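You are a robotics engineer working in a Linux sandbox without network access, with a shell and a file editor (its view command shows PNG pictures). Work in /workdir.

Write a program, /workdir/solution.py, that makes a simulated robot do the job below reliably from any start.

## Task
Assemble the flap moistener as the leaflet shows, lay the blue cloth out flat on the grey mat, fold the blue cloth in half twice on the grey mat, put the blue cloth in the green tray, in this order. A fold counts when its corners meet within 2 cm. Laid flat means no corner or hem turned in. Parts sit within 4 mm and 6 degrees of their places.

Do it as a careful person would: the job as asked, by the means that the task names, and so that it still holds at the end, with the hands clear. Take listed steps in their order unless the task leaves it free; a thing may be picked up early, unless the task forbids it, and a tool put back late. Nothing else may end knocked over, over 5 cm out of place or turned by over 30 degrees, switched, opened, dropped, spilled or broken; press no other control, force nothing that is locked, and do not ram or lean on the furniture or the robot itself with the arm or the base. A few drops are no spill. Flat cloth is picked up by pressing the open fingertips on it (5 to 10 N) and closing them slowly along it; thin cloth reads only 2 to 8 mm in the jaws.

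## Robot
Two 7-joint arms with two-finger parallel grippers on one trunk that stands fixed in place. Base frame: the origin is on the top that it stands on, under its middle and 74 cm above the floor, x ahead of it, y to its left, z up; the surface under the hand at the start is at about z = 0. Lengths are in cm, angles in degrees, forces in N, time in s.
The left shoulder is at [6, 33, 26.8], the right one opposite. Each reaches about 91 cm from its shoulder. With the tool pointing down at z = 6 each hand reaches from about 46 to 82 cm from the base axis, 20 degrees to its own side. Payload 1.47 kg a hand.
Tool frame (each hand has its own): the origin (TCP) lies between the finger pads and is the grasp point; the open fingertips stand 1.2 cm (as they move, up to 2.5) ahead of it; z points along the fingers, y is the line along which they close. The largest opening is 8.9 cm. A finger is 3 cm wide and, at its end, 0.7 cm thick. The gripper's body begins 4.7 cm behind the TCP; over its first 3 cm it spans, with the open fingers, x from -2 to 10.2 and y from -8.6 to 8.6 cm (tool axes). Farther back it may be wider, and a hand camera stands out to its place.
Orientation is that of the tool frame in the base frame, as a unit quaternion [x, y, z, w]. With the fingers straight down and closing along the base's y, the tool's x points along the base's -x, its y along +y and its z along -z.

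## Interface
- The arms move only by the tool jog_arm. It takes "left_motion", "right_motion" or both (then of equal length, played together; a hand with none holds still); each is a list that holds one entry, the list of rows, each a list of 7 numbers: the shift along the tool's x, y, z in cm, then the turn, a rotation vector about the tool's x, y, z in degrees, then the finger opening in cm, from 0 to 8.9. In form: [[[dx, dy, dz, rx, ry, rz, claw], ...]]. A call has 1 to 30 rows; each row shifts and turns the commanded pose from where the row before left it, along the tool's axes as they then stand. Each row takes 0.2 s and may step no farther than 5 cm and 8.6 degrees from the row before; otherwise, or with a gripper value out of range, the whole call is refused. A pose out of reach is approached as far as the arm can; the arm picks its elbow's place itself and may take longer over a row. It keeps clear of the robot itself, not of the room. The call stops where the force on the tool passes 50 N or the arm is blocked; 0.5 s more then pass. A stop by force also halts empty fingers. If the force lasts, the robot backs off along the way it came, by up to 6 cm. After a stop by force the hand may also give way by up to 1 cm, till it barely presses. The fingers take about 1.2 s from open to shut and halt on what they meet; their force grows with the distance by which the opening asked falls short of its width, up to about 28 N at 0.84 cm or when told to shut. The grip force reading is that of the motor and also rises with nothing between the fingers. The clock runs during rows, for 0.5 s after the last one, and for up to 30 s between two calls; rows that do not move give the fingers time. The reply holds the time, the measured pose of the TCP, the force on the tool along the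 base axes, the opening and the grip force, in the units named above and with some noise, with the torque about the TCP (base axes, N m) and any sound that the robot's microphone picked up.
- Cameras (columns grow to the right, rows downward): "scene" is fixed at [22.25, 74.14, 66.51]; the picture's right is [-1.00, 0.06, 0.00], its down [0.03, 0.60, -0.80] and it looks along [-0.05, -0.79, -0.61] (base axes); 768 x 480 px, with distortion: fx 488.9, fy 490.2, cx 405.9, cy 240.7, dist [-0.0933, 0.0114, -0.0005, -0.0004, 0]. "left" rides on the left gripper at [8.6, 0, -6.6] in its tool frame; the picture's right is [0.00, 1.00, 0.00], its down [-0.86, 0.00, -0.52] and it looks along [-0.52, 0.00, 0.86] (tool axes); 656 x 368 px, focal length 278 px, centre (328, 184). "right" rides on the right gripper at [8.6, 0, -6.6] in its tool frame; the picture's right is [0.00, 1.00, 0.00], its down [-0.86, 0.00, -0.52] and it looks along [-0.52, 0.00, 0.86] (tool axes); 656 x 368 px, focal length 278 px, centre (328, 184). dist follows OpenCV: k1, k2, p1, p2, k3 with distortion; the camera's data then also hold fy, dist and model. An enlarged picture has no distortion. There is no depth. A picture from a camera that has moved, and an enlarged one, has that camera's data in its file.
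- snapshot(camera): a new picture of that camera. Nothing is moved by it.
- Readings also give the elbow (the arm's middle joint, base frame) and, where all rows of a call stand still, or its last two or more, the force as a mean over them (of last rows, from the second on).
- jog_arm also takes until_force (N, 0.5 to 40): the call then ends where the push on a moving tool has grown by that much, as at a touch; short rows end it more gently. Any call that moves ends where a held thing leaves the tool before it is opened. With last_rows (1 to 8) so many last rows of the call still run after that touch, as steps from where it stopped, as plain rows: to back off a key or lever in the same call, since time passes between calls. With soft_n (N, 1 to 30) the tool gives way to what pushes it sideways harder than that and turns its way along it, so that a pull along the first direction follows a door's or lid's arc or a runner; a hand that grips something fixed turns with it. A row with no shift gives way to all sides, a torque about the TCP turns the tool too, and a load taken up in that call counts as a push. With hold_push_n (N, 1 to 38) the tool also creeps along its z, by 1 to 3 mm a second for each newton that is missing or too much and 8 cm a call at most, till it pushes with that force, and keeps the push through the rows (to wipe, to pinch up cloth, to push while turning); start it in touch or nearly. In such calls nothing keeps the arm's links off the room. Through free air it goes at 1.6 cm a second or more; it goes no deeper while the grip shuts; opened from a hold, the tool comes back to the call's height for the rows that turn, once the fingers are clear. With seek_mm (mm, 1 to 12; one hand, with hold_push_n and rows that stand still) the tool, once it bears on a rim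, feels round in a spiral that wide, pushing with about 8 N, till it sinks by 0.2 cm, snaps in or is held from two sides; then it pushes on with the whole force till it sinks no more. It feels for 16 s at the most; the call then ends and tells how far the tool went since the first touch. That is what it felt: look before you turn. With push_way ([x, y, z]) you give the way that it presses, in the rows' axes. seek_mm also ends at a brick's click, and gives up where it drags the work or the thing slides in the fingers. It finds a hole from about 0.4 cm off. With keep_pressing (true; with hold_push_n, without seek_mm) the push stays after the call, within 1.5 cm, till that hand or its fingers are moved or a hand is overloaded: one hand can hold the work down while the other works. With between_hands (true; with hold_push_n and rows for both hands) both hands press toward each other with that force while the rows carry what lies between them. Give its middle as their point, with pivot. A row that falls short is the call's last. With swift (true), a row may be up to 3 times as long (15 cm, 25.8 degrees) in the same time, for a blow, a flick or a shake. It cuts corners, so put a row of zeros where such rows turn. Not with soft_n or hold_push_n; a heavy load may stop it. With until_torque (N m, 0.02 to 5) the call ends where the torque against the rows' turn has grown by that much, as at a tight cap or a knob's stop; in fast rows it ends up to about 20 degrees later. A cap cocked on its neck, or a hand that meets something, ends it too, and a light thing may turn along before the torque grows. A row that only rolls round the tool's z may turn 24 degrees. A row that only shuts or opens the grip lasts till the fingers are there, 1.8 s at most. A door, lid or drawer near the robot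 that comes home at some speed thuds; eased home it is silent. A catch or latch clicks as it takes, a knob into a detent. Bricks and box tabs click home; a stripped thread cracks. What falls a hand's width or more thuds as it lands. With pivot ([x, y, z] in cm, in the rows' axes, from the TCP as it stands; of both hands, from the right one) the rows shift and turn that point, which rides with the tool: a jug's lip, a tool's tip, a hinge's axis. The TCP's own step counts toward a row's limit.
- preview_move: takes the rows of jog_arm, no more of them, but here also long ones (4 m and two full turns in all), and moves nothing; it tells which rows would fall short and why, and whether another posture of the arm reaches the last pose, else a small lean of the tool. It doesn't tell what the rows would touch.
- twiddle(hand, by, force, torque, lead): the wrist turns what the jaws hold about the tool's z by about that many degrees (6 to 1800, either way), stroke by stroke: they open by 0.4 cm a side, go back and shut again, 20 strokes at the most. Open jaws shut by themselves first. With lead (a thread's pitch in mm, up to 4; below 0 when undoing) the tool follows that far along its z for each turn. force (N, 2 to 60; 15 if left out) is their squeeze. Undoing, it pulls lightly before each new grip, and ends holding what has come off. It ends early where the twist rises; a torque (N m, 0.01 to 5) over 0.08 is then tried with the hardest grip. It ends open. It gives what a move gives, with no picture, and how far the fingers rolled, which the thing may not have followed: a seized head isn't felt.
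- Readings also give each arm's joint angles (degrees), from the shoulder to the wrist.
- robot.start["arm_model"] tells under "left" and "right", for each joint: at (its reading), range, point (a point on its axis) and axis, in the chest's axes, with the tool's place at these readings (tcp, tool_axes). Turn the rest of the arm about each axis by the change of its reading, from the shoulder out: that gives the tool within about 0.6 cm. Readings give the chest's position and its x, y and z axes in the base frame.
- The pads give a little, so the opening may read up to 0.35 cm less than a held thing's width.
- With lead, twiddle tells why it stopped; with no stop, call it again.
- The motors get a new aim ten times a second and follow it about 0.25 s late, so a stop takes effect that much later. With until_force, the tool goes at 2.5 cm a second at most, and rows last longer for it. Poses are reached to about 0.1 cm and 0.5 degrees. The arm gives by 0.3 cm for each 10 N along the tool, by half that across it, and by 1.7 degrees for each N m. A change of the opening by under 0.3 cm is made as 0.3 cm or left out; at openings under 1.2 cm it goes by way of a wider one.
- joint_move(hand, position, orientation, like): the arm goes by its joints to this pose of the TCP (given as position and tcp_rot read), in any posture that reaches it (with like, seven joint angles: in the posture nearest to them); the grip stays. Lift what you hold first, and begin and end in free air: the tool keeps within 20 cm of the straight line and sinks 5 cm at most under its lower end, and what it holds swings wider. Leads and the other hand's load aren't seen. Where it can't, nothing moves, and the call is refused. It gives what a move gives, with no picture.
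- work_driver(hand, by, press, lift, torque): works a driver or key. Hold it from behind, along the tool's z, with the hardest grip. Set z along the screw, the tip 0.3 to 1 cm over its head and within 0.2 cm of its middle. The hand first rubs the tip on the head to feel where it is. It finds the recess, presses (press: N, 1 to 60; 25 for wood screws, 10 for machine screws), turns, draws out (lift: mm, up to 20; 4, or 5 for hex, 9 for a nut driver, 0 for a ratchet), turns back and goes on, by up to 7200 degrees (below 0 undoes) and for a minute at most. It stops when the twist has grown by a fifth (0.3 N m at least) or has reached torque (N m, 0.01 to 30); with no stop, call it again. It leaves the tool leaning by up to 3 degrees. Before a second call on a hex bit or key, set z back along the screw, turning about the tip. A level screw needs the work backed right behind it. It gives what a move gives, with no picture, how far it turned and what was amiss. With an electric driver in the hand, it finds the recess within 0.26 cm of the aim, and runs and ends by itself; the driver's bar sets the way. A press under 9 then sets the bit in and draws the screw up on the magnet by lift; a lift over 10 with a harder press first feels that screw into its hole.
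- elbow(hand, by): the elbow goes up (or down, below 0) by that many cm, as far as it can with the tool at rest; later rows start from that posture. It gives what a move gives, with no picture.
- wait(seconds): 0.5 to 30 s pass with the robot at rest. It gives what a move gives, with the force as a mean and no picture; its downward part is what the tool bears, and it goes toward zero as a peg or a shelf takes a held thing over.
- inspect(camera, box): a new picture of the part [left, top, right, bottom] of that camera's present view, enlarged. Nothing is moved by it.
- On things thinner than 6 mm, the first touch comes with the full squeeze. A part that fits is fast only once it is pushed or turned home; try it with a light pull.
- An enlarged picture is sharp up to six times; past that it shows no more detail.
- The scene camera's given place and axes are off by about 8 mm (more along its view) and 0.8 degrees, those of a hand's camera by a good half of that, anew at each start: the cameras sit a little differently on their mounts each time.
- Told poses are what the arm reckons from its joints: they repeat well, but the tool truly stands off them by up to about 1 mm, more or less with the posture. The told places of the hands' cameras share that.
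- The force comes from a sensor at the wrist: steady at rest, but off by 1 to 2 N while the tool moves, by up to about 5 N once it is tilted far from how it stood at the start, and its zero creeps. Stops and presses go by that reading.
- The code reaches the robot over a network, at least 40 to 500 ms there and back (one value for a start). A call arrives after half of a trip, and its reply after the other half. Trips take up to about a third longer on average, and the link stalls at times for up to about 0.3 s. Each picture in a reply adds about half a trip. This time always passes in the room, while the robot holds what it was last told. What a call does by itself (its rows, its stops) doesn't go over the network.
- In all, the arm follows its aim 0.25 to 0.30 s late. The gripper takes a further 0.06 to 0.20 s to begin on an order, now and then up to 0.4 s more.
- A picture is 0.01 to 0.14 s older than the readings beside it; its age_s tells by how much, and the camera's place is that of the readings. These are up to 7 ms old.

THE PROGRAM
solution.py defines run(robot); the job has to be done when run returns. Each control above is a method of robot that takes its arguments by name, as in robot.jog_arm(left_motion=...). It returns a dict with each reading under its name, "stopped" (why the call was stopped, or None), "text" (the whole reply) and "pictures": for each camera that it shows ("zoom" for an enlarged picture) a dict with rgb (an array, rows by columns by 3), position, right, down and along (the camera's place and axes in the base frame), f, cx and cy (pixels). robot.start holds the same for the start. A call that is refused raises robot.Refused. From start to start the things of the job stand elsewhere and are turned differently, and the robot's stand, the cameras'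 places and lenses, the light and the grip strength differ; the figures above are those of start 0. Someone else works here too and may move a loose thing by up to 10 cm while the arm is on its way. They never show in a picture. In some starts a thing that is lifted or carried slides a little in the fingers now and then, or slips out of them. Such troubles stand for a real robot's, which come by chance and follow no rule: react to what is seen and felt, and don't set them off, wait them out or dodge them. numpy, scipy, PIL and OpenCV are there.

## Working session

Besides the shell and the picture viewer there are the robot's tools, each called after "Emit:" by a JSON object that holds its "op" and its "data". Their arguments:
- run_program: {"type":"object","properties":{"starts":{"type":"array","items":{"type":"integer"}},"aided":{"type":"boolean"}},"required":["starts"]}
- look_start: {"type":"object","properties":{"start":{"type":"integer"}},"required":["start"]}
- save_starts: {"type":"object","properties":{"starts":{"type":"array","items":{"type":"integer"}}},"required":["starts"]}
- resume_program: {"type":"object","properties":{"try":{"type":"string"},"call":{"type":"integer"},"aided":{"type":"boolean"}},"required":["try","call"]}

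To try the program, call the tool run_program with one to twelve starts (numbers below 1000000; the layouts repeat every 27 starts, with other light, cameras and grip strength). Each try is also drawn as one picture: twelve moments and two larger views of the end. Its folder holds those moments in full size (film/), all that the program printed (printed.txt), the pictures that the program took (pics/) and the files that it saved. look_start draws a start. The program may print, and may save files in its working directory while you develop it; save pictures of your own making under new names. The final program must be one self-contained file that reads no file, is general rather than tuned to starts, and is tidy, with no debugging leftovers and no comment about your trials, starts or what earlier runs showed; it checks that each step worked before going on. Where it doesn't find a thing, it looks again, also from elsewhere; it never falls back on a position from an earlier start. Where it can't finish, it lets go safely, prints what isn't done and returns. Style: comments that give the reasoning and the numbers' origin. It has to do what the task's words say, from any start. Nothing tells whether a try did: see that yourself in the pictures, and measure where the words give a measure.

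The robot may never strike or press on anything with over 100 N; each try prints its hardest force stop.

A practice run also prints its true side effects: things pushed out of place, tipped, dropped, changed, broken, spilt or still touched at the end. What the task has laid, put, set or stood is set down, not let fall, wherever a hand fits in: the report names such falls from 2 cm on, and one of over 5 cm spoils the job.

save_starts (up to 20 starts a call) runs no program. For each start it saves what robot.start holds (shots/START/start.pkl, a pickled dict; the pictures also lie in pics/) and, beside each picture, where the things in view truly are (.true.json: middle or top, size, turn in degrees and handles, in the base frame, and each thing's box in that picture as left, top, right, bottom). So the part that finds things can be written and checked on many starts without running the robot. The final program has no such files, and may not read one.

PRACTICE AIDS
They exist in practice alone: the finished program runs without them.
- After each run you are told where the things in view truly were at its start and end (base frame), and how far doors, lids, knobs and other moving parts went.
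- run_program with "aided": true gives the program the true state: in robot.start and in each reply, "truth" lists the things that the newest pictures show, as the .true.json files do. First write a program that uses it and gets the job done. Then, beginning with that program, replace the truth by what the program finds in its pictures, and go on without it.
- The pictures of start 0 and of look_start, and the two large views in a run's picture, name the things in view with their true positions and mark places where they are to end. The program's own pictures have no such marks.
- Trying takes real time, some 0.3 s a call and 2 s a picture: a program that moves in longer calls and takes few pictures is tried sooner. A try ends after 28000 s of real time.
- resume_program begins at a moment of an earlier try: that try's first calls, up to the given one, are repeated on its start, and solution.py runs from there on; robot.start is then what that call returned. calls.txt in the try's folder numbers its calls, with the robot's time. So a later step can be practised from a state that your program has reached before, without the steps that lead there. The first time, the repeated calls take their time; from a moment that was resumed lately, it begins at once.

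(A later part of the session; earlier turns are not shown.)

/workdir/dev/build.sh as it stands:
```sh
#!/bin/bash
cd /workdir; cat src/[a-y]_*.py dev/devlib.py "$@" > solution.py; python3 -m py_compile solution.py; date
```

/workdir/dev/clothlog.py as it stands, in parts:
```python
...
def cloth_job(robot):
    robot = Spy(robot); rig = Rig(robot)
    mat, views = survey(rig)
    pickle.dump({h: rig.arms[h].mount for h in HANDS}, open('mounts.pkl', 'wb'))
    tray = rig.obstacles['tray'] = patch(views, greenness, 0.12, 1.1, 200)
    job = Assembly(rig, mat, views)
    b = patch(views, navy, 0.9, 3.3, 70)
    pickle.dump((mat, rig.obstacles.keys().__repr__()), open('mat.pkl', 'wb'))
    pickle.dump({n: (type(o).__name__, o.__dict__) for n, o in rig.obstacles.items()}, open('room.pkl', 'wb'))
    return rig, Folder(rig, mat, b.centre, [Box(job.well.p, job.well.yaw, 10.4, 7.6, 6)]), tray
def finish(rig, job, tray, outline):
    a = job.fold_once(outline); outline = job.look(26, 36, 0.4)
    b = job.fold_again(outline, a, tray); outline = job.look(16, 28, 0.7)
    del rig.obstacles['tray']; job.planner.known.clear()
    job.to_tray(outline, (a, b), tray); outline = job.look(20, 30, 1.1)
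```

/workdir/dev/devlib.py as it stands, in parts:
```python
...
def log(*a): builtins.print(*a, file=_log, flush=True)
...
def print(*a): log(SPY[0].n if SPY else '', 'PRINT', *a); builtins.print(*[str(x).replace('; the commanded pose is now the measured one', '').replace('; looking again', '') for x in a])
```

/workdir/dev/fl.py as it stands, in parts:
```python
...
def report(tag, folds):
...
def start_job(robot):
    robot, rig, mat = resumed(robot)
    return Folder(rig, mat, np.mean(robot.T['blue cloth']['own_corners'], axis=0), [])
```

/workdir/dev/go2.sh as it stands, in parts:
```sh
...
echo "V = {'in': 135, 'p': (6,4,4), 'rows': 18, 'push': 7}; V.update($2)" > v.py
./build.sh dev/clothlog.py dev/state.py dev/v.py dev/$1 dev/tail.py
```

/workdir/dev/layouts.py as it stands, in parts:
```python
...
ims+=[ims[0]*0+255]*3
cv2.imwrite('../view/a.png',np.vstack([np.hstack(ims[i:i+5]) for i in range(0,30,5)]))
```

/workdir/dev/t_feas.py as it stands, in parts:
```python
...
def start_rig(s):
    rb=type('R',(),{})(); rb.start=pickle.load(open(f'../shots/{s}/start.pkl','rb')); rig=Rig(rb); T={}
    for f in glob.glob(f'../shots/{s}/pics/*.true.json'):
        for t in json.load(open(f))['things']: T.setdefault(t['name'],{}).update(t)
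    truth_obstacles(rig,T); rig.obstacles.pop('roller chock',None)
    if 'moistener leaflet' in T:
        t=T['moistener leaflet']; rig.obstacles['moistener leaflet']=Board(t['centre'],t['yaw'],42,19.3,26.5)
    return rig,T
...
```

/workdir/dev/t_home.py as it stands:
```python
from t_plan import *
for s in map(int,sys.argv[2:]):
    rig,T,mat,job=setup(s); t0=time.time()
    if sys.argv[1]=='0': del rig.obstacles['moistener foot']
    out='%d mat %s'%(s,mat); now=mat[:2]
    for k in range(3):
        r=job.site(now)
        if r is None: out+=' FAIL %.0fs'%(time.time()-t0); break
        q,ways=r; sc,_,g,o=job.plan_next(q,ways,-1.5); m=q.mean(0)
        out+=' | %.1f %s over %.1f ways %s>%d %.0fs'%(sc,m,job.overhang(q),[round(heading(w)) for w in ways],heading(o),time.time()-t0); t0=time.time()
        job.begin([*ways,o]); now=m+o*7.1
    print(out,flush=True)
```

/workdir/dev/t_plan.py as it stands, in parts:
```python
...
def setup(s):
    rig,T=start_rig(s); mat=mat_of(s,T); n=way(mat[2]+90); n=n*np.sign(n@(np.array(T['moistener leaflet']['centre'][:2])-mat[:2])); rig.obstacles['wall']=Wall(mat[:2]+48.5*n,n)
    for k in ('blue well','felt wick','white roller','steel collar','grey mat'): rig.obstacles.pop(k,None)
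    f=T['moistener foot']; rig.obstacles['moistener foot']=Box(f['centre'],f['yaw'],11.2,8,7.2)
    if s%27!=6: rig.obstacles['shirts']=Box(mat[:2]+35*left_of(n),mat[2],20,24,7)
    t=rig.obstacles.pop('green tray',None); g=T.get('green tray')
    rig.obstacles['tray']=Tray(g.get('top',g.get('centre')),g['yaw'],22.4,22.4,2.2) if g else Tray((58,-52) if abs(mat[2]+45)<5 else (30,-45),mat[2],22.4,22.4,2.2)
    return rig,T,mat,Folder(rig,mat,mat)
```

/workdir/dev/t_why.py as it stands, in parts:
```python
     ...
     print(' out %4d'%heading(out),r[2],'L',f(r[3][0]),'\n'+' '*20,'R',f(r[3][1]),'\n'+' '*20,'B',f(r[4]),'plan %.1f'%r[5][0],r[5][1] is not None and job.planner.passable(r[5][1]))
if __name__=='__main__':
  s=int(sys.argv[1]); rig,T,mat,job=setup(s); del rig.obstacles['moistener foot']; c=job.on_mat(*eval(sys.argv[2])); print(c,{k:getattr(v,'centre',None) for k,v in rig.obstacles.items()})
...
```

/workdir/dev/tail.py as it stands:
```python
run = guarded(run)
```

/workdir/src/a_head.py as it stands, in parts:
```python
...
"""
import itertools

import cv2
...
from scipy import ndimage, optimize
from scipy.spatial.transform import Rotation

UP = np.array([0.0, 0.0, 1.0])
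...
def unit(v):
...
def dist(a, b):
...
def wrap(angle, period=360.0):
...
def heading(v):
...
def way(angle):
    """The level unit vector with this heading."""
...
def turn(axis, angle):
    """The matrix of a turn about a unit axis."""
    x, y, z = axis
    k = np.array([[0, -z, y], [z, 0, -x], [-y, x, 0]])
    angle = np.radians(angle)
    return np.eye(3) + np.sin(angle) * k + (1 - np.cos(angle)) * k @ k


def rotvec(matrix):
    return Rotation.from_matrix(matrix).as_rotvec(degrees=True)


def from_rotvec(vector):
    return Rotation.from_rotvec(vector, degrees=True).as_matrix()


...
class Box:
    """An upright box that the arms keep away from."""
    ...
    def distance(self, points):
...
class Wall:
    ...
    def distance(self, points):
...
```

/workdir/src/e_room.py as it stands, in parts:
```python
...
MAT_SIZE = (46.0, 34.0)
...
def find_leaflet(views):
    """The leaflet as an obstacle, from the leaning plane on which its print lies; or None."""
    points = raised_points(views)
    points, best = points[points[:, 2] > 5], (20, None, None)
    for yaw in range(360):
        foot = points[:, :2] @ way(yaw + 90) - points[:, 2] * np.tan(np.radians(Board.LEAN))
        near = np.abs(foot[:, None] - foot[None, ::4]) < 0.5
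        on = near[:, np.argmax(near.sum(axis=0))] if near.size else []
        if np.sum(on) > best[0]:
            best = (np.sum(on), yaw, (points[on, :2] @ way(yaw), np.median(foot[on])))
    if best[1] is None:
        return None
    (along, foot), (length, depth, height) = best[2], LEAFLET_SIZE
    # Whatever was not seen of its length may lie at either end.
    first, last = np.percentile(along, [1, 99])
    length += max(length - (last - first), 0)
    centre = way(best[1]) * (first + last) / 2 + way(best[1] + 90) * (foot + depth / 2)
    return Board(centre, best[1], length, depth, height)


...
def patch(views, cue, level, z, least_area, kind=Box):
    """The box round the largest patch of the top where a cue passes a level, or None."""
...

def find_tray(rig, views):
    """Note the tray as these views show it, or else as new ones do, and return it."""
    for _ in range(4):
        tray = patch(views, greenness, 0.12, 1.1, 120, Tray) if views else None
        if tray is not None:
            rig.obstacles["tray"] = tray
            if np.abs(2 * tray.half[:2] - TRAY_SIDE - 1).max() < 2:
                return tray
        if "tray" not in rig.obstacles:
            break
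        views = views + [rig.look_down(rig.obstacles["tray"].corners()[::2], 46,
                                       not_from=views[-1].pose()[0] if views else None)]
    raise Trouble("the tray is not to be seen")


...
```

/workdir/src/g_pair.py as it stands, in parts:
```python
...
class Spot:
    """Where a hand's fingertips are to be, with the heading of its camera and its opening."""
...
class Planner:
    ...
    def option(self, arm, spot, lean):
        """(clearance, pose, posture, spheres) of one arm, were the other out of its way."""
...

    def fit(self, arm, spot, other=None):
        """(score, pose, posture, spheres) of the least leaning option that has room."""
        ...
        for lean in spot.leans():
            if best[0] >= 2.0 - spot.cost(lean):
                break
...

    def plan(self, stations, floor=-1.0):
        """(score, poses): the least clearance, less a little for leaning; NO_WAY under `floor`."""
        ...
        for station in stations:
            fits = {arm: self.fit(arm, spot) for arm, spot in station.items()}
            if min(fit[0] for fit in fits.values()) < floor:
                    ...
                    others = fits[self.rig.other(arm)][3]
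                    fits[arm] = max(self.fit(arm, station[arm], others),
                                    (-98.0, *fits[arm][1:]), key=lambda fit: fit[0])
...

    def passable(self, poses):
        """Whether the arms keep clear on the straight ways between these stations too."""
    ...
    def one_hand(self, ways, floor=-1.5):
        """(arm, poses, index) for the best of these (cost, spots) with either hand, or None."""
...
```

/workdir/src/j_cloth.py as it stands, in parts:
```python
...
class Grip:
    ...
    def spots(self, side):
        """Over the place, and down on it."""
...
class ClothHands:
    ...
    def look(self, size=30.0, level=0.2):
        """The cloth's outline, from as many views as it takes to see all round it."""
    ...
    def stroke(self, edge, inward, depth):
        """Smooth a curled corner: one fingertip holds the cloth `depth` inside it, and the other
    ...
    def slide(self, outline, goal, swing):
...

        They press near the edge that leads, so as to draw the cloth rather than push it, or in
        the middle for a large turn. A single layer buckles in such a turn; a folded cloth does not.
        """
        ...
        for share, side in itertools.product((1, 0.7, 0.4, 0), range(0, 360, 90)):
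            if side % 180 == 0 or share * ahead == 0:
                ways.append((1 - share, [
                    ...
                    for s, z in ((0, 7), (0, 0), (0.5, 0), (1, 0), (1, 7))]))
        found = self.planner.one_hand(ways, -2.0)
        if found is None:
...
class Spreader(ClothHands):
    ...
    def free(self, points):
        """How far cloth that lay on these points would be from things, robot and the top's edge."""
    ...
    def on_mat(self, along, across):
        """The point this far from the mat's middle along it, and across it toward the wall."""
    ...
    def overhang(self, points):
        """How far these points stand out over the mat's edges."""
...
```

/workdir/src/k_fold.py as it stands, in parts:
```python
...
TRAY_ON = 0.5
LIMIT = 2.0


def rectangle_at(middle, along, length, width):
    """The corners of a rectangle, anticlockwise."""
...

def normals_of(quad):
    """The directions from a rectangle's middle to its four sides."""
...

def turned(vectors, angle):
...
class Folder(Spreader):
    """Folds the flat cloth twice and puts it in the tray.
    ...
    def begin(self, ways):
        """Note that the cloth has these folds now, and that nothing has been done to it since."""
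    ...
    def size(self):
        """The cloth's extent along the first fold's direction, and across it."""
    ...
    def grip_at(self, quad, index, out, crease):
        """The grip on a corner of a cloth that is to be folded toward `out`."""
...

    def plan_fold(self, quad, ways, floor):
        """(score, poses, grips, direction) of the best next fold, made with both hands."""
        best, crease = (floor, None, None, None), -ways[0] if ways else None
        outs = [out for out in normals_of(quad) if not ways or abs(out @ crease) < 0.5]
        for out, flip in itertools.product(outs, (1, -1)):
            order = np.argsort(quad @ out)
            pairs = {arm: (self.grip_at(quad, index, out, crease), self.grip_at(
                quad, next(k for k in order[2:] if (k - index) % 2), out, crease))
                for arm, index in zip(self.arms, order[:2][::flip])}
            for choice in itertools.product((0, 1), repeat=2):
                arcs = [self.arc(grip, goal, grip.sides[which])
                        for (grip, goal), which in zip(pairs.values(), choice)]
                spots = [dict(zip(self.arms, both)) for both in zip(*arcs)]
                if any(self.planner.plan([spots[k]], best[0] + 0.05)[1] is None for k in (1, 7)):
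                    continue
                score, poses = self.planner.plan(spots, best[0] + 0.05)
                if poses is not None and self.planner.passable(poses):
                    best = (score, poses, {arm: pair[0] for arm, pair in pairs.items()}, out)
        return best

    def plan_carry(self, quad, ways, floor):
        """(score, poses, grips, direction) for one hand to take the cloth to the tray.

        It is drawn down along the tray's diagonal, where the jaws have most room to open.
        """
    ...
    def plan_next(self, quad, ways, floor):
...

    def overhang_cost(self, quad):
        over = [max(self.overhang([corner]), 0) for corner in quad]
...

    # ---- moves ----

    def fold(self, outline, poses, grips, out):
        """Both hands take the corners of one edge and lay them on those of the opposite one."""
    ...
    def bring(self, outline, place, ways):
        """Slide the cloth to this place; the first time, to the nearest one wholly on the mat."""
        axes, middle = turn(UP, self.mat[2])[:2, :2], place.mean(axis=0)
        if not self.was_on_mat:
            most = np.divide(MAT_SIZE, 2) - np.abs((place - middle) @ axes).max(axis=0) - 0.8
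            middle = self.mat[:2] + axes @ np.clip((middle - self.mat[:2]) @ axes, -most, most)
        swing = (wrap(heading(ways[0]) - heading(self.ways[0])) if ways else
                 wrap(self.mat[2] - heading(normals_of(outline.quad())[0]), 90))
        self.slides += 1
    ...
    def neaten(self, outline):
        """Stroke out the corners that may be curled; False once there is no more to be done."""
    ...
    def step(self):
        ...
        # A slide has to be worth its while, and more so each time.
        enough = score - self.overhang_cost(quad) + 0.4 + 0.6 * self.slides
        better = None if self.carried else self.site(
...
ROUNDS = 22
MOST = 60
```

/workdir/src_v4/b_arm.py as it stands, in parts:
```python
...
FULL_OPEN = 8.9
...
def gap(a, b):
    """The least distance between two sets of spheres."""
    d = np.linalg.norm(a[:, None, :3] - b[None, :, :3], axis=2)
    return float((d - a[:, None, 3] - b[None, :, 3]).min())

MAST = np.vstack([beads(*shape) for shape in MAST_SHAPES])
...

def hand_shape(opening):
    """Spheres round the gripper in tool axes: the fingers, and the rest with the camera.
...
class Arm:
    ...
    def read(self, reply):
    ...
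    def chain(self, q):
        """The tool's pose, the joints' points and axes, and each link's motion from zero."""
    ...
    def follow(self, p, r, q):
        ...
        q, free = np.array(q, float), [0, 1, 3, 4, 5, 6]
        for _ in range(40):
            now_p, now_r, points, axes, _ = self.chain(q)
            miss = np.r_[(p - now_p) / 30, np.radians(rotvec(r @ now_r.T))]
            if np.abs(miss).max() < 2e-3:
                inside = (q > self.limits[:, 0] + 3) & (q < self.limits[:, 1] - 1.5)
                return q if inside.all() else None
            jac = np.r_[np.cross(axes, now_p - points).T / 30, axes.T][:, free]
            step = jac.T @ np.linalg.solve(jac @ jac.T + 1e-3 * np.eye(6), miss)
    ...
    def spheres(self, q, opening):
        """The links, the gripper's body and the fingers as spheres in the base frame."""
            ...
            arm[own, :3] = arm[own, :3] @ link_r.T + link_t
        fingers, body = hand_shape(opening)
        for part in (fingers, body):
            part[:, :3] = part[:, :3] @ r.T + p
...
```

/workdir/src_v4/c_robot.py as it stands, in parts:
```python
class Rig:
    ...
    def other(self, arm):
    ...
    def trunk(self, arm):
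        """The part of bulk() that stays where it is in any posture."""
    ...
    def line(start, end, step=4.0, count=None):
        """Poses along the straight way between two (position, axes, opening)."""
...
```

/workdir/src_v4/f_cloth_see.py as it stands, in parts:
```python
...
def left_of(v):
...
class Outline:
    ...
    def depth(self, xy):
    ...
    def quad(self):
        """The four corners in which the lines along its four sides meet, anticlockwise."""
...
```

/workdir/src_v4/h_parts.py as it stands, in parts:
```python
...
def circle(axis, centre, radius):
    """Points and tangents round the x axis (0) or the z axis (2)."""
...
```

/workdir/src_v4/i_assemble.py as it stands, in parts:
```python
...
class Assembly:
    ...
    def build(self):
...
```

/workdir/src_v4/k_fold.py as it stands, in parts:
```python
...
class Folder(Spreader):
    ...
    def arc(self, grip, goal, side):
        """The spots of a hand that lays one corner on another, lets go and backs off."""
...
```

```bash
cd /workdir/dev; export OMP_NUM_THREADS=1; python3 - <<'EOF'
from t_plan import *
rig,T,mat,job=setup(22); del rig.obstacles['moistener foot']; c=job.on_mat(-8,5); q=rectangle_at(c,way(mat[2]),28.4,28.4)
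for i in range(4):
  g=job.grip_at(q,i,way(45),None)
  for a in job.arms:
    for sd in g.sides:
        sp=g.spots(sd)[1]; room,pose,qq,bulk=job.planner.option(a,sp,np.zeros(2))
        o='%s %s side %d room %.1f q %s'%(q[i],a.name,sd%360,room,qq)
        if qq is not None:
            links,body,f=a.spheres(qq,4.2); hand=np.vstack([body,f]); mv=np.vstack([links[a.link_of>=2],hand])
            o+=' mast %.1f self %.1f other %.1f'%(gap(mv,MAST),gap(hand,links[a.link_of<=3]),gap(mv,rig.trunk(rig.other(a))))+str({k:round(float((t.distance(mv[:,:3])-mv[:,3]).min()),1) for k,t in rig.obstacles.items()})
        print(o)
EOF
```

```text
[  2.7 -11.1] left side 90 room -99.0 q None
[  2.7 -11.1] left side 270 room -1.0 q [ 93.7  16.4   0.  134.7  -4.1  29.    7.3] mast -0.0 self 31.7 other 4.9{'moistener leaflet': 32.6, 'wall': 19.4, 'shirts': 14.1, 'tray': 48.6}
[  2.7 -11.1] right side 90 room -3.8 q [ 97.  -20.5   0.  178.8  -5.1  22.   11.7] mast -2.8 self 9.6 other 26.9{'moistener leaflet': 32.4, 'wall': 49.2, 'shirts': 11.3, 'tray': 43.8}
[  2.7 -11.1] right side 270 room -0.7 q [  97.   -20.5    0.   178.8   -5.1   22.  -168.3] mast 0.3 self 6.3 other 30.4{'moistener leaflet': 32.4, 'wall': 51.6, 'shirts': 14.1, 'tray': 43.8}
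[ 22.8 -31.2] left side 180 room -1.1 q [  75.3   52.     0.    73.1   -0.6   56.9 -104.3] mast 14.1 self 38.7 other -0.1{'moistener leaflet': 24.4, 'wall': 19.5, 'shirts': 16.2, 'tray': 23.9}
[ 22.8 -31.2] left side 0 room 2.2 q [75.3 51.9  0.  73.2 -0.6 56.8 75.6] mast 14.1 self 38.7 other 3.2{'moistener leaflet': 22.6, 'wall': 19.5, 'shirts': 16.2, 'tray': 20.7}
[ 22.8 -31.2] right side 180 room -99.0 q None
[ 22.8 -31.2] right side 0 room -99.0 q None
[ 42.9 -11.1] left side 270 room -0.4 q [ 50.3  35.5   0.  102.7   2.2  43.2 -41.4] mast 19.4 self 39.9 other 29.6{'moistener leaflet': -0.4, 'wall': 13.6, 'shirts': 16.0, 'tray': 23.0}
[ 42.9 -11.1] left side 90 room -0.4 q [ 50.3  35.4   0.  102.7   2.2  43.2 138.6] mast 19.4 self 39.9 other 29.6{'moistener leaflet': -0.4, 'wall': 13.6, 'shirts': 16.0, 'tray': 26.5}
[ 42.9 -11.1] right side 270 room -0.4 q [ 31.   14.3   0.  137.6   2.1  29.8 119.2] mast 20.9 self 31.0 other 44.0{'moistener leaflet': -0.4, 'wall': 23.9, 'shirts': 32.5, 'tray': 22.9}
[ 42.9 -11.1] right side 90 room -0.4 q [ 31.   14.3   0.  137.6   2.1  29.8 -60.8] mast 20.9 self 31.0 other 42.0{'moistener leaflet': -0.4, 'wall': 21.6, 'shirts': 32.5, 'tray': 26.5}
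[22.8  9. ] left side 0 room 4.9 q [ 55.9  -5.    0.  165.    3.6  18.4  52.5] mast 10.7 self 18.8 other 31.4{'moistener leaflet': 20.7, 'wall': 12.3, 'shirts': 14.7, 'tray': 51.5}
[22.8  9. ] left side 180 room 4.9 q [  55.9   -4.9    0.   165.     3.6   18.4 -127.5] mast 7.9 self 18.5 other 31.4{'moistener leaflet': 23.5, 'wall': 12.3, 'shirts': 11.3, 'tray': 52.6}
[22.8  9. ] right side 0 room 4.9 q [ 68.   17.5   0.  132.6  -1.4  31.8  69.2] mast 10.7 self 32.8 other 17.4{'moistener leaflet': 18.8, 'wall': 21.6, 'shirts': 14.7, 'tray': 43.9}
[22.8  9. ] right side 180 room 4.9 q [  68.    17.5    0.   132.5   -1.4   31.8 -110.8] mast 7.9 self 32.8 other 17.1{'moistener leaflet': 18.8, 'wall': 23.9, 'shirts': 11.3, 'tray': 43.9}
```

```bash
cd /workdir/dev; export OMP_NUM_THREADS=1; cat > t_map.py <<'EOF'
from t_plan import *
def run(s,us,vs,angs,half=None):
    rig,T,mat,job=setup(s); del rig.obstacles['moistener foot']; out='layout %d  u=%s\n'%(s,list(us))
    for v in vs:
        out+='%5.1f '%v
        for ang in angs:
            for u in us:
                w=way(mat[2]+ang); job.begin([w] if half else []); q=rectangle_at(job.on_mat(u,v),w,*job.size()); sc,p,_,o=job.plan_next(q,job.ways,-1.0)
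                out+='   .  ' if p is None else '%4.1f%s '%(sc,'URDL'[int(round((heading(rig.obstacles['wall'].normal)-heading(o))/90))%4])
            out+='|'
        out+='\n'
    print(out,flush=True)
for a in sys.argv[1:]: run(*eval(a))
EOF
(python3 t_map.py '22,range(-12,0,2),(9,7,5,3,1),(-15,0,15)' '6,range(2,14,2),(9,7,5,3,1),(-15,0,15)' > /tmp/a & python3 t_map.py '3,range(-12,0,2),(9,7,5,3,1),(-15,0,15)' '8,range(-12,0,2),(9,7,5,3,1),(-15,0,15)' > /tmp/b; wait); cat /tmp/a /tmp/b
```

```text
layout 22  u=[-12, -10, -8, -6, -4, -2]
  9.0    .     .     .     .     .     .  |   .     .     .     .     .     .  |   .     .     .   0.3D -0.7D    .  |
  7.0 -0.6D    .     .     .     .     .  |   .     .     .     .     .     .  |   .     .     .   0.4U    .     .  |
  5.0 -0.3D    .     .     .     .     .  |   .     .     .     .     .     .  |   .     .     .     .     .     .  |
  3.0 -0.0D    .     .     .     .     .  |   .     .     .     .     .     .  |   .     .     .     .     .     .  |
  1.0    .     .     .     .     .     .  |   .     .     .     .     .     .  |   .     .     .     .     .     .  |

layout 6  u=[2, 4, 6, 8, 10, 12]
  9.0    .     .     .     .     .     .  |   .     .     .     .     .     .  |   .     .     .     .     .     .  |
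  7.0    .     .     .     .     .     .  |   .     .     .     .     .     .  |   .     .     .     .     .     .  |
  5.0    .     .     .     .     .     .  |   .     .     .     .     .     .  |   .     .     .     .     .     .  |
  3.0    .     .     .     .     .     .  |   .     .     .     .     .     .  |   .     .     .     .     .     .  |
  1.0    .     .     .     .     .     .  |   .     .     .     .     .     .  |   .     .     .     .     .     .  |

layout 3  u=[-12, -10, -8, -6, -4, -2]
  9.0    .     .     .     .     .     .  | 0.4R    .     .     .     .     .  |   .     .     .     .     .     .  |
  7.0 -0.6D    .     .     .     .     .  | 0.4L -0.2L    .     .     .     .  |   .     .     .   0.4U    .     .  |
  5.0 -0.3D    .     .     .     .     .  |-0.5L -0.5D    .     .     .     .  | 0.5L    .     .     .     .     .  |
  3.0 -0.0D    .     .     .     .     .  |   .     .     .     .     .     .  | 1.0L    .     .     .     .     .  |
  1.0    .     .     .     .     .     .  |   .     .     .     .     .     .  |   .     .     .     .     .     .  |

layout 8  u=[-12, -10, -8, -6, -4, -2]
  9.0    .     .     .     .     .     .  |-0.8R    .     .     .     .     .  |   .     .     .     .     .     .  |
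  7.0 -0.6D    .     .     .     .     .  | 0.4R    .     .     .     .     .  |   .     .     .     .     .     .  |
  5.0 -0.3D    .     .     .     .     .  |-0.5L -0.5D    .     .     .     .  |   .     .     .     .     .     .  |
  3.0 -0.0D    .     .     .     .     .  |   .     .     .     .     .     .  |   .  -0.2L    .     .     .     .  |
  1.0    .     .     .     .     .     .  |   .     .     .     .     .     .  |   .     .     .     .     .     .  |
```

```bash
cd /workdir/dev; export OMP_NUM_THREADS=1; cat > t_map.py <<'EOF'
from t_plan import *
G=np.array([(x,y) for x in np.linspace(-.475,.475,20) for y in np.linspace(-.475,.475,20)])
def run(s):
    rig,T,mat,job=setup(s); del rig.obstacles['moistener foot']; res=[]; t0=time.time(); A=turn(UP,mat[2])[:2,:2]
    for u,v,ang in itertools.product(range(-18,19,2),range(-12,15,2),range(0,90,15)):
        w=way(mat[2]+ang); m=job.on_mat(u,v); P=m+G*28.4@np.array([w,left_of(w)]); off=(np.abs((P-mat[:2])@A)>(23,17)).any(1)
        if off.mean()>.3 or job.free(np.c_[P[::3],np.full(len(P[::3]),.5)])<1.5: continue
        q=rectangle_at(m,w,28.4,28.4)
        ok=[any(job.planner.plan([{a:job.grip_at(q,i,w,None).spots(sd)[1]}])[1] is not None for a in job.arms for sd in job.grip_at(q,i,w,None).sides) for i in range(4)]
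        if not any(ok[i] and ok[i-1] for i in range(4)): continue
        sc,p,_,o=job.plan_next(q,[],0.0)
        if p is not None: res.append((sc,off.mean(),off[(P-m)@o>0].mean(),u,v,ang,heading(o),m))
    out='layout %d: %d places %.0fs\n'%(s,len(res),time.time()-t0)
    for r in sorted(res,key=lambda r:r[1]+r[2]):
        if not any(x[0]>=r[0]+0.1 and x[1]+x[2]<=r[1]+r[2] for x in res): out+='  sc %.1f off %.2f %.2f u %d v %d ang %d out %d %s\n'%r
    print(out,flush=True)
for a in sys.argv[1:]: run(int(a))
EOF
(timeout 560 python3 t_map.py 22 6 > /tmp/a & timeout 560 python3 t_map.py 3 2 > /tmp/b; wait); cut -c1-90 /tmp/a /tmp/b
```

```text
layout 22: 7 places 44s
  sc 1.1 off 0.30 0.00 u -18 v 2 ang 0 out 135 [ 27.7 -20.3]

layout 6: 38 places 113s
  sc 0.2 off 0.10 0.00 u -6 v -6 ang 75 out 119 [24.5  6.6]
  sc 0.2 off 0.10 0.04 u -12 v 0 ang 15 out 149 [24.5 15.1]
  sc 0.8 off 0.05 0.10 u -6 v -4 ang 75 out -60 [23.1  8. ]
  sc 0.7 off 0.06 0.10 u -8 v -4 ang 75 out -60 [24.5  9.4]
  sc 0.8 off 0.21 0.00 u -14 v -4 ang 75 out -150 [28.7 13.7]
  sc 1.1 off 0.19 0.28 u -12 v -6 ang 0 out -45 [28.7 10.8]
  sc 1.6 off 0.24 0.28 u -14 v -4 ang 0 out -45 [28.7 13.7]
  sc 2.0 off 0.28 0.36 u -14 v -6 ang 0 out -45 [30.1 12.3]
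  sc 2.0 off 0.27 0.38 u -12 v -8 ang 75 out -60 [30.1  9.4]

layout 3: 8 places 46s
  sc 1.1 off 0.30 0.00 u -18 v 2 ang 0 out 135 [ 27.7 -20.3]

layout 2: 145 places 254s
  sc 0.7 off 0.00 0.00 u -2 v 0 ang 75 out 165 [28.3 22. ]
  sc 0.8 off 0.00 0.00 u 0 v 0 ang 75 out 165 [28.3 24. ]
  sc 1.1 off 0.01 0.00 u -4 v 2 ang 75 out 165 [30.3 20. ]
  sc 1.2 off 0.04 0.00 u -6 v 2 ang 60 out 150 [30.3 18. ]
  sc 1.2 off 0.05 0.00 u -4 v 4 ang 75 out 165 [32.3 20. ]
  sc 1.2 off 0.05 0.00 u -2 v 4 ang 75 out 165 [32.3 22. ]
  sc 1.3 off 0.07 0.00 u -6 v 4 ang 60 out 150 [32.3 18. ]
  sc 1.2 off 0.09 0.00 u -8 v 4 ang 60 out 150 [32.3 16. ]
  sc 1.2 off 0.06 0.04 u -6 v 2 ang 45 out -135 [30.3 18. ]
  sc 1.5 off 0.10 0.00 u -2 v 6 ang 75 out 165 [34.3 22. ]
  sc 2.0 off 0.17 0.00 u -6 v 8 ang 60 out 150 [36.3 18. ]
  sc 2.0 off 0.23 0.00 u -6 v 10 ang 60 out 150 [38.3 18. ]
  sc 2.0 off 0.25 0.00 u -8 v 10 ang 60 out 150 [38.3 16. ]
  sc 2.0 off 0.11 0.22 u -6 v 6 ang 60 out -29 [34.3 18. ]
  sc 2.0 off 0.13 0.26 u -8 v 6 ang 60 out -29 [34.3 16. ]
  sc 2.0 off 0.15 0.31 u -4 v 8 ang 60 out -29 [36.3 20. ]
  sc 2.0 off 0.16 0.32 u -10 v 6 ang 60 out -29 [34.3 14. ]
  sc 2.0 off 0.18 0.36 u -8 v 8 ang 60 out -29 [36.3 16. ]
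  sc 2.0 off 0.20 0.40 u -12 v 6 ang 60 out -29 [34.3 12. ]
  sc 2.0 off 0.21 0.42 u -10 v 8 ang 60 out -29 [36.3 14. ]
  sc 2.0 off 0.26 0.48 u -14 v 6 ang 60 out -29 [34.3 10. ]
  sc 2.0 off 0.25 0.50 u -12 v 8 ang 60 out -29 [36.3 12. ]
```

```bash
cd /workdir; cat > dev/ed.py <<'EOF'
def sub(f,a,b):
    f='/workdir/'+f; s=open(f).read(); assert s.count(a)==1,(f,a,s.count(a)); open(f,'w').write(s.replace(a,b))
def cut(f,a,b,new=''):
    f='/workdir/'+f; s=open(f).read(); assert s.count(a)==1,(f,a,s.count(a)); i=s.index(a); j=s.index(b,i) if b else len(s); open(f,'w').write(s[:i]+new+s[j:]); return s[i:j]
A,B,C,D,E,F,G,H,I,J,K,M=['src/'+x+'.py' for x in 'a_head b_arm c_robot d_camera e_room f_cloth_see g_pair h_parts i_assemble j_cloth k_fold m_run'.split()]
EOF
cd dev; python3 - <<'EOF'
from ed import *
cut(K,'    def plan_fold(self','    def plan_carry','''    def plan_fold(self, quad, ways, floor):
        """(score, poses, grips, direction) of the best next fold, made with both hands."""
        best, crease = (floor, None, None, None), -ways[0] if ways else None
        for out in [out for out in normals_of(quad) if not ways or abs(out @ crease) < 0.5]:
            order, grips = np.argsort(quad @ out), [self.grip_at(quad, k, out, crease) for k in range(4)]
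            goals = {held: next(k for k in order[2:] if (k - held) % 2) for held in order[:2]}
            folded = np.array([(corner + quad[goals.get(k, k)]) / 2 for k, corner in enumerate(quad)])
            cost = 6 * self.off_mat(folded)
            for held in (order[:2], order[1::-1]) if best[0] + cost < AMPLE else ():
                choices = []
                for arm, k in zip(self.arms, held):
                    choices.append([self.arc(grips[k], grips[goals[k]], side) for side in grips[k].sides
                                    if all(choices) and self.planner.fit(
                                        arm, grips[k].spots(side)[1])[0] > best[0] + cost])
                for arcs in itertools.product(*choices):
                    spots = [dict(zip(self.arms, both)) for both in zip(*arcs)]
                    if self.planner.plan(spots[7:8], best[0] + cost + 0.05)[1] is None:
                        continue
                    score, poses = self.planner.plan(spots, best[0] + cost + 0.05)
                    if poses is not None and self.planner.passable(poses):
                        best = (score - cost, poses, dict(zip(self.arms, (grips[k] for k in held))), out)
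        return best

''')
cut(K,'    def overhang_cost(self','    # ---- moves','''    def off_mat(self, quad):
        """The share of a rectangle that does not lie on the mat."""
        local = (cover_of(quad, 24) - self.mat[:2]) @ turn(UP, self.mat[2])[:2, :2]
        return float(np.mean((np.abs(local) > np.divide(MAT_SIZE, 2)).any(axis=1)))

    def site(self, now, floor=-4.0):
        """(corners, ways) at the place that best suits the next step; None if none beats `floor`.

        Where the robot stands close to the mat, the part that is to be lifted may have to
        overhang it.
        """
        options, best = [], (floor, None)
        for u, v, angle in itertools.product(range(-20, 21, 2), range(-12, 13, 2),
                                             range(0, 360, 45) if self.ways else (-15, 0, 15)):
            middle, toward = self.on_mat(u, v), self.mat[2] + angle
            place = rectangle_at(middle, way(toward), *self.size())
            swing = wrap(toward - heading(self.ways[0])) if self.ways else 0
            cost = (3 * self.off_mat(place) + dist(middle, now) / 100
                    + (abs(swing) / 300 if self.ways else abs(angle) / 50))
            options.append((cost, place, turned(self.ways, swing)))
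        for cost, place, ways in sorted(options, key=lambda option: option[0]):
            least = max(best[0] + cost + 0.15, -1.5)
            if least > AMPLE or cost > 1.6:
                break
            cover = cover_of(place, 9)
            if self.free(np.c_[cover, np.full(len(cover), 0.5)]) > 1.0:
                score, poses = self.plan_next(place, ways, least)[:2]
                if poses is not None:
                    best = (score - cost, (place, ways))
        return best[1]

''')
sub(K,"enough = score - self.overhang_cost(quad)","enough = score - 3 * self.off_mat(quad)")
sub(K,"MOST = 60\n","")
sub(K,"LIMIT = 2.0\n","LIMIT = 2.0\nAMPLE = 1.5      # a plan with this score needs no bettering\n")
sub(K,"def normals_of(","""def cover_of(quad, count):
    \"\"\"A grid of points over a rectangle, from edge to edge.\"\"\"
    return np.linspace(np.linspace(quad[0], quad[1], count),
                       np.linspace(quad[3], quad[2], count), count).reshape(-1, 2)


def normals_of(""")
sub(K,"""                 wrap(self.mat[2] - heading(normals_of(outline.quad())[0]), 90))""",
"""                 wrap(heading(normals_of(place)[0]) - heading(normals_of(outline.quad())[0]), 90))""")
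sub(K,"""        if not self.was_on_mat:
            most =""","""        if not self.was_on_mat:
            place = place if ways else rectangle_at(middle, way(self.mat[2]), *self.size())
            most =""")
cut(J,'''        They press near the edge that leads''','        found = self.planner.one_hand(ways, -2.0)','''        They press near the edge that leads, so as to draw the cloth rather than push it, and so
        far to the side that the pull itself turns it (0.38 sides is a square's mean radius).
        For a large turn they press in the middle, which only a folded cloth stands.
        """
        middle = outline.quad().mean(axis=0)
        onward, ways, spin = unit(goal - middle), [], abs(swing) > 25
        aside = np.clip(-0.38 ** 2 * outline.area * np.radians(swing) / (dist(goal, middle) + 1), -8, 8)
        leads = [onward * ahead + left_of(onward) * aside for ahead in np.arange(18, 0, -0.5)]
        lead = next((lead for lead in leads if not spin and min(
            outline.depth(middle + lead + left_of(onward) * s) for s in (-5, 5)) > 2), np.zeros(2))
        for share, side in itertools.product((1, 0.7, 0.4, 0), range(0, 360, 90)):
            ways.append((1 - share + side % 180 / 200, [
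                Spot(middle + (goal - middle) * s + way(heading(lead) + swing * s) * np.hypot(*lead) * share,
                     z, heading(onward) + side + swing * s, FULL_OPEN)
                for s, z in ((0, 7), (0, 0), (0.5, 0), (1, 0), (1, 7))]))
''')
sub(J,"""            if side % 180""","""XX""") if 0 else None
sub('dev/t_home.py',"' | %.1f %s over %.1f ways %s>%d %.0fs'%(sc,m,job.overhang(q),","' | %.1f %s a%d off %.2f ways %s>%d %.0fs'%(sc,m,wrap(heading(q[1]-q[0])-mat[2],90),job.off_mat(q),")
EOF
export OMP_NUM_THREADS=1; (timeout 570 python3 t_home.py 0 1 0 9 2 17 12 > /tmp/a 2>&1 & timeout 570 python3 t_home.py 0 3 6 22 8 > /tmp/b 2>&1; wait); cat /tmp/a /tmp/b
```

```text
1 mat [ 28.3  19.  -90. ] | 0.3 [32.3 11. ] a0 off 0.04 ways []>-90 59s | 1.2 [30.3  3. ] a0 off 0.04 ways [-90]>0 25s | 2.0 [36.3  5. ] a0 off 0.00 ways [-90, 0]>-48 2s
0 mat [ 28.3   9.  -90. ] | 1.3 [30.3  1. ] a15 off 0.05 ways []>15 48s | 1.5 [36.3  3. ] a0 off 0.00 ways [0]>-90 1s | 2.0 [36.3 -5. ] a0 off 0.00 ways [0, -90]>-44 1s
9 mat [ 23.3  14.  -90. ] | 0.3 [27.3 10. ] a15 off 0.06 ways []>105 67s | 1.2 [29.3 16. ] a0 off 0.00 ways [180]>-90 78s | 2.0 [29.3  8. ] a0 off 0.00 ways [180, -90]>-129 1s
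2 mat [ 28.3  24.  -90. ] | 1.2 [32.3 22. ] a-15 off 0.06 ways []>165 39s | 1.2 [30.3 22. ] a0 off 0.00 ways [180]>-90 53s | 1.6 [30.3 14. ] a0 off 0.00 ways [180, -90]>39 1s
17 mat [ 28.3  14.  -90. ] | 0.8 [32.3 10. ] a0 off 0.04 ways []>-90 61s | 1.4 [30.3  2. ] a0 off 0.00 ways [-90]>0 1s | 2.0 [36.3  2. ] a0 off 0.00 ways [-90, 0]>-37 3s
12 mat [ 13.6  -9.  -45. ] | 1.1 [ 27.7 -20.3] a0 off 0.33 ways []>135 37s | 1.0 [ 26.3 -13.2] a0 off 0.12 ways [135]>-135 68s | 2.0 [ 22.1 -11.8] a0 off 0.00 ways [135, -135]>174 3s
3 mat [ 13.6  -9.  -45. ] | 1.1 [ 27.7 -20.3] a0 off 0.33 ways []>135 33s | 1.0 [ 26.3 -13.2] a0 off 0.12 ways [135]>-135 52s | 2.0 [ 22.1 -11.8] a0 off 0.00 ways [135, -135]>-178 3s
6 mat [16.   6.6 45. ] | 0.2 [23.1  8. ] a-15 off 0.06 ways []>-60 39s | 0.8 [28.7 13.7] a0 off 0.04 ways [-135]>135 104s | 2.0 [24.5 12.3] a0 off 0.00 ways [-135, 135]>174 3s
22 mat [ 13.6  -9.  -45. ] | 1.1 [ 27.7 -20.3] a0 off 0.33 ways []>135 27s | 0.3 [ 22.1 -14.7] a0 off 0.00 ways [135]>-135 74s | 2.0 [ 22.1 -11.8] a0 off 0.00 ways [135, -135]>171 5s
8 mat [ 13.6  -9.  -45. ] | 1.1 [ 27.7 -20.3] a0 off 0.33 ways []>135 28s | 0.3 [ 22.1 -14.7] a0 off 0.00 ways [135]>-135 78s | 2.0 [ 22.1 -11.8] a0 off 0.00 ways [135, -135]>-174 5s
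```

```bash
cd /workdir/dev; export OMP_NUM_THREADS=1; python3 - <<'EOF'
from ed import *
sub(A,'''    x, y, z = axis
    k = np.array([[0, -z, y], [z, 0, -x], [-y, x, 0]])
    angle = np.radians(angle)
    return np.eye(3) + np.sin(angle) * k + (1 - np.cos(angle)) * k @ k
''','''    x, y, z = map(float, axis)
    s, c = math.sin(math.radians(angle)), math.cos(math.radians(angle))
    d = 1 - c
    return np.array([[d * x * x + c, d * x * y - s * z, d * x * z + s * y],
                     [d * x * y + s * z, d * y * y + c, d * y * z - s * x],
                     [d * x * z - s * y, d * y * z + s * x, d * z * z + c]])
''')
sub(A,'import itertools\n','import functools\nimport itertools\nimport math\n')
sub(A,'from scipy.spatial.transform','from scipy.spatial.distance import cdist\nfrom scipy.spatial.transform')
sub(A,"    return Rotation.from_matrix(matrix).as_rotvec(degrees=True)","    return Rotation.from_matrix(matrix).as_rotvec(degrees=True)")
sub(A,"    return Rotation.from_rotvec(vector, degrees=True).as_matrix()","    return turn(unit(vector), np.linalg.norm(vector))")
sub(B,'''    d = np.linalg.norm(a[:, None, :3] - b[None, :, :3], axis=2)
    return float((d - a[:, None, 3] - b[None, :, 3]).min())''','''    return float((cdist(a[:, :3], b[:, :3]) - a[:, 3:] - b[:, 3]).min())''')
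sub(B,"def hand_shape(","@functools.lru_cache(maxsize=64)\ndef hand_shape(")
sub(B,"fingers, body = hand_shape(opening)\n","fingers, body = map(np.copy, hand_shape(float(opening)))\n")
sub(B,'''        for _ in range(40):
            now_p, now_r, points, axes, _ = self.chain(q)
            miss = np.r_[(p - now_p) / 30, np.radians(rotvec(r @ now_r.T))]
''','''        for _ in range(16):
            now_p, now_r, points, axes, _ = self.chain(q)
            skew = r @ now_r.T - now_r @ r.T
            miss = np.array([*(p - now_p) / 30, skew[2, 1] / 2, skew[0, 2] / 2, skew[1, 0] / 2])
''')
sub(B,"jac = np.r_[np.cross(axes, now_p - points).T / 30, axes.T][:, free]","jac = np.vstack([np.cross(axes, now_p - points).T / 30, axes.T])[:, free]")
sub(K,"AMPLE = 1.5 ","AMPLE = 1.3 ")
EOF
cat > t_prof.py <<'EOF'
from t_plan import *
import cProfile,pstats
rig,T,mat,job=setup(22); del rig.obstacles['moistener foot']
def f():
    r=job.site(mat[:2]); print(r[0].mean(0)); job.begin([way(135)]); print(job.site(np.array([22.7,-15.3]))[0].mean(0))
cProfile.run('f()','/tmp/prof'); pstats.Stats('/tmp/prof').sort_stats('cumtime').print_stats(28)
EOF
python3 t_prof.py | cut -c1-120 | grep -v "^$" | sed 's#/usr/[^ ]*/##'
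```

```text
[ 27.7 -20.3]
[ 22.1 -14.7]
Fri Dec 25 20:51:42 2026    /tmp/prof
         55818410 function calls (55817680 primitive calls) in 60.432 seconds
   Ordered by: cumulative time
   List reduced from 253 to 28 due to restriction <28>
   ncalls  tottime  percall  cumtime  percall filename:lineno(function)
        1    0.000    0.000   60.432   60.432 {built-in method builtins.exec}
        1    0.000    0.000   60.432   60.432 <string>:1(<module>)
        1    0.001    0.001   60.432   60.432 /workdir/dev/t_prof.py:4(f)
        2    0.026    0.013   60.430   30.215 <string>:2645(site)
      441    0.014    0.000   59.596    0.135 <string>:2637(plan_next)
      441    0.134    0.000   59.582    0.135 <string>:2587(plan_fold)
     9630    0.125    0.000   57.243    0.006 <string>:1182(fit)
    58201    0.336    0.000   56.043    0.001 <string>:1172(option)
     1611    0.025    0.000   50.298    0.031 <string>:1196(plan)
    31225    0.274    0.000   41.134    0.001 <string>:286(posture)
    31225    6.208    0.000   40.288    0.001 <string>:271(follow)
   260575   13.429    0.000   23.196    0.000 <string>:260(chain)
    31209    0.747    0.000    8.749    0.000 <string>:320(clearance)
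  1955347    4.708    0.000    7.874    0.000 <string>:53(turn)
    42124    2.690    0.000    6.575    0.000 <string>:294(spheres)
    21062    0.201    0.000    3.659    0.000 <string>:344(bulk)
  3193812    3.258    0.000    3.258    0.000 {built-in method numpy.array}
    90107    0.717    0.000    2.079    0.000 <string>:167(gap)
    30991    0.187    0.000    2.060    0.000 <string>:1160(pose)
    67719    0.760    0.000    1.677    0.000 <string>:94(distance)
   829797    1.648    0.000    1.648    0.000 {method 'reduce' of 'numpy.ufunc' objects}
    30991    0.252    0.000    1.604    0.000 <string>:1135(tip_pose)
```

```bash
cd /workdir/dev; export OMP_NUM_THREADS=1; python3 - <<'EOF'
from ed import *
sub(G,'''    def fit(self, arm, spot, other=None):''','''    def fit(self, arm, spot, floor, other=None):''')
sub(G,'''            if best[0] >= 2.0 - spot.cost(lean):''','''            if max(best[0], floor) >= 2.0 - spot.cost(lean):''')
sub(G,"self.fit(arm, spot) for arm","self.fit(arm, spot, floor) for arm")
sub(G,"self.fit(arm, station[arm], others)","self.fit(arm, station[arm], floor, others)")
sub(K,"""                                    if all(choices) and self.planner.fit(
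                                        arm, grips[k].spots(side)[1])[0] > best[0] + cost])""","""                                    if all(choices) and self.planner.plan(
                                        [{arm: grips[k].spots(side)[1]}], best[0] + cost)[1]])""")
EOF
cat > draw.py <<'EOF'
from t_plan import *
def draw(rig,mat,quads=(),marks=(),S=4,title=''):
    im=np.full((130*S,110*S,3),255,np.uint8); P=lambda p:np.int32((np.array(p)[...,1::-1]*(-1,-1)+(50,85))*S) if 0 else np.int32(np.stack([(np.array(p)[...,0]+25)*S,(60-np.array(p)[...,1])*S],-1))
    cv2.fillPoly(im,[P(rectangle_at(mat[:2],way(mat[2]),46,34))],(215,215,215)); n=rig.obstacles['wall'].normal
    for d in (-30,48.5): cv2.line(im,*[tuple(P(mat[:2]+n*d+left_of(n)*s).tolist()) for s in (-150,150)],(0,0,0),1)
    for k,t in rig.obstacles.items():
        if k!='wall': cv2.polylines(im,[P(rectangle_at(t.centre[:2],t.axes[:2,0],*2*t.half[:2]))],1,(0,0,200),1)
    for c,r in (((0,0),6),((6,33),5.4),((6,-33),5.4)): cv2.circle(im,P(c).tolist(),int(r*S),(0,0,0),-1)
    for c in ((6,33),(6,-33)): cv2.circle(im,P(c).tolist(),int(22*S),(150,150,150),1)
    for q,col in zip(quads,((255,0,0),(0,160,0),(200,0,200),(0,150,200))*3): cv2.polylines(im,[P(q)],1,col,2)
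    for m in marks: cv2.circle(im,P(m).tolist(),2,(0,140,255),-1)
    cv2.putText(im,title,(5,20),0,.6,(0,0,0),1); return im
def chock(rig,T):
    t=T.get('roller chock') or T['white roller']; rig.obstacles['chock']=Box(t['centre'],t['yaw'],5.5,5.5,1.2)
if __name__=='__main__':
    ims=[]
    for s in map(int,sys.argv[1:]):
        rig,T,mat,job=setup(s); chock(rig,T); ims.append(draw(rig,mat,[rectangle_at(job.on_mat(-18,2),way(mat[2]),28.4,28.4)],title=str(s)))
    cv2.imwrite('../view/a.png',np.hstack(ims))
EOF
python3 draw.py 3 22 25
```

```text
(no output)
```

View /workdir/view/a.png

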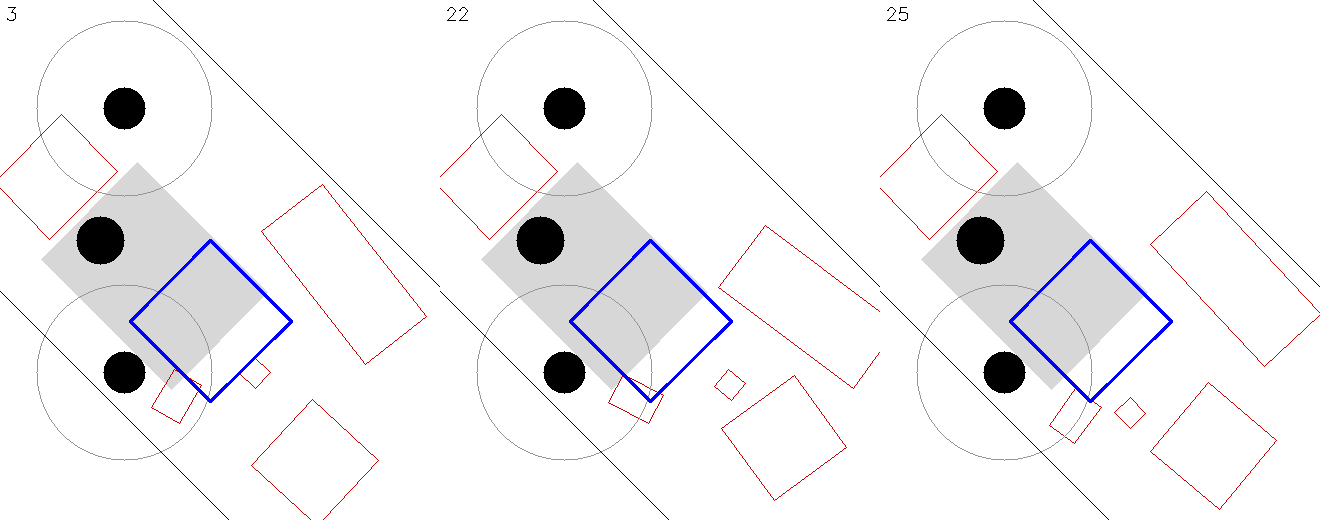

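```bash
cd /workdir/dev; python3 - <<'EOF'
from ed import *
s=open('clothlog.py').read()
s=s[:s.index('def finish(')].replace("Folder(rig, mat, b.centre, [Box(job.well.p, job.well.yaw, 10.4, 7.6, 6)]), tray","Folder(rig, mat, b.centre), tray").replace("rig.obstacles['tray'] = patch(views, greenness, 0.12, 1.1, 200)","find_tray(rig, views)")
open('clothlog.py','w').write(s)
sub('dev/fl.py',"axis=0), [])","axis=0))")
sub('dev/fl.py',"    return Folder(","    t = rig.obstacles['tray']; t.__class__ = Tray\n    return Folder(")
EOF
cat > exp24.py <<'EOF'
def run(robot):
    job = start_job(robot); job.TILT = TILT1; outline = job.look()
    sc, *plan = job.plan_fold(outline.quad(), [], -1.5); log('plan', sc, plan[2])
    job.fold(outline, *plan); outline = job.look(26, 0.4); report('fold1', 1)
    q = outline.quad()
    for c in sorted(q, key=lambda c: -c @ job.ways[0])[:2]:
        e = sorted(q, key=lambda x: dist(x, c))[1:3]; job.stroke(c, unit(unit(e[0] - c) + unit(e[1] - c)), 7.0)
    outline = job.look(26, 0.4); report('stroked', 1)
    job.TILT = TILT2
    sc, *plan = job.plan_fold(outline.quad(), job.ways, -1.5); log('plan', sc, plan[2])
    if plan[0] is None:
        place, ways = job.site(outline.centre); job.was_on_mat = True; job.bring(outline, place, ways); outline = job.look(26, 0.4); report('slid', 1)
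        sc, *plan = job.plan_fold(outline.quad(), job.ways, -1.5); log('plan', sc, plan[2])
    job.fold(outline, *plan); outline = job.look(20, 0.7); report('fold2', 2)
    job.neaten(outline); outline = job.look(20, 0.7); report('stroked', 2)
EOF
cat > go.sh <<'EOF'
#!/bin/bash
# go.sh exp.py 'overrides'
cd /workdir; echo -e "$2" > /tmp/over.py; dev/build.sh dev/clothlog.py dev/state.py dev/fl.py dev/$1 /tmp/over.py dev/tail.py
EOF
./go.sh exp24.py 'TILT1=0;TILT2=0'
```

```text
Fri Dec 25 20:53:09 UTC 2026
```

Emit:
{"op": "resume_program", "data": {"try": "027_start13", "call": 162, "aided": true}}

```text
start 13: the program ran to its end; ended at 565 s after 61 calls; force stops 0; side effects: none; picture: runs/054_start13/film.png
truly, at the start (base frame, cm): moistener foot middle [11.2, -6.9, 0.8], turned -97.0 degrees; blue well middle [21.1, -21.2, 2.6], turned -96.0 degrees; felt wick middle [6.6, -19.4, 0.9], turned 94.0 degrees; white roller middle [28.4, -27.7, 2.2], turned -5.0 degrees; steel collar middle [36.2, -7.3, 0.6], turned 14.0 degrees; blue cloth middle [25.8, 22.7, 2.3], its own corners [[21.4, 24.4, 0.4], [24.5, 12.3, 0.2], [22.0, 21.9, 4.5], [22.3, 32.1, 0.1]], 22% lying open; grey mat top [28.3, 19.0, 0.0], turned -90.0 degrees; green tray top [34.4, -45.7, 0.4], turned -90.0 degrees; green tray middle [34.4, -45.7, 1.1], turned -90.0 degrees; roller chock middle [28.6, -27.7, 0.6], turned -96.0 degrees; moistener leaflet middle [63.9, -14.8, 13.3], turned -88.0 degrees
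truly, at the end (base frame, cm): moistener foot middle [11.2, -6.9, 0.8], turned -97.0 degrees; blue well middle [21.1, -21.2, 2.6], turned -96.0 degrees; felt wick middle [6.6, -19.4, 0.9], turned 94.0 degrees; white roller middle [28.4, -27.7, 2.2], turned -5.0 degrees; steel collar middle [36.2, -7.3, 0.6], turned 14.0 degrees; blue cloth middle [24.1, 22.8, 0.4], its own corners [[19.0, 29.0, 0.1], [16.8, 27.9, 1.5], [15.4, 28.7, 0.1], [18.4, 29.4, 0.1]], 28% lying open; grey mat top [28.3, 19.0, 0.0], turned -90.0 degrees; green tray top [34.4, -45.7, 0.4], turned -90.0 degrees; moistener leaflet middle [63.9, -14.8, 13.3], turned -88.0 degrees; roller chock middle [28.6, -27.7, 0.6], turned -96.0 degrees; yellow t-shirt middle [28.8, 54.4, 5.2], its own corners (two of the hem, then the upper outer ends) [[38.5, 57.5, 4.9], [38.2, 51.0, 5.5], [31.6, 48.8, 5.0], [31.0, 60.0, 5.0]], the middle of its top edge [38.7, 54.5, 4.7], 28% lying open
```

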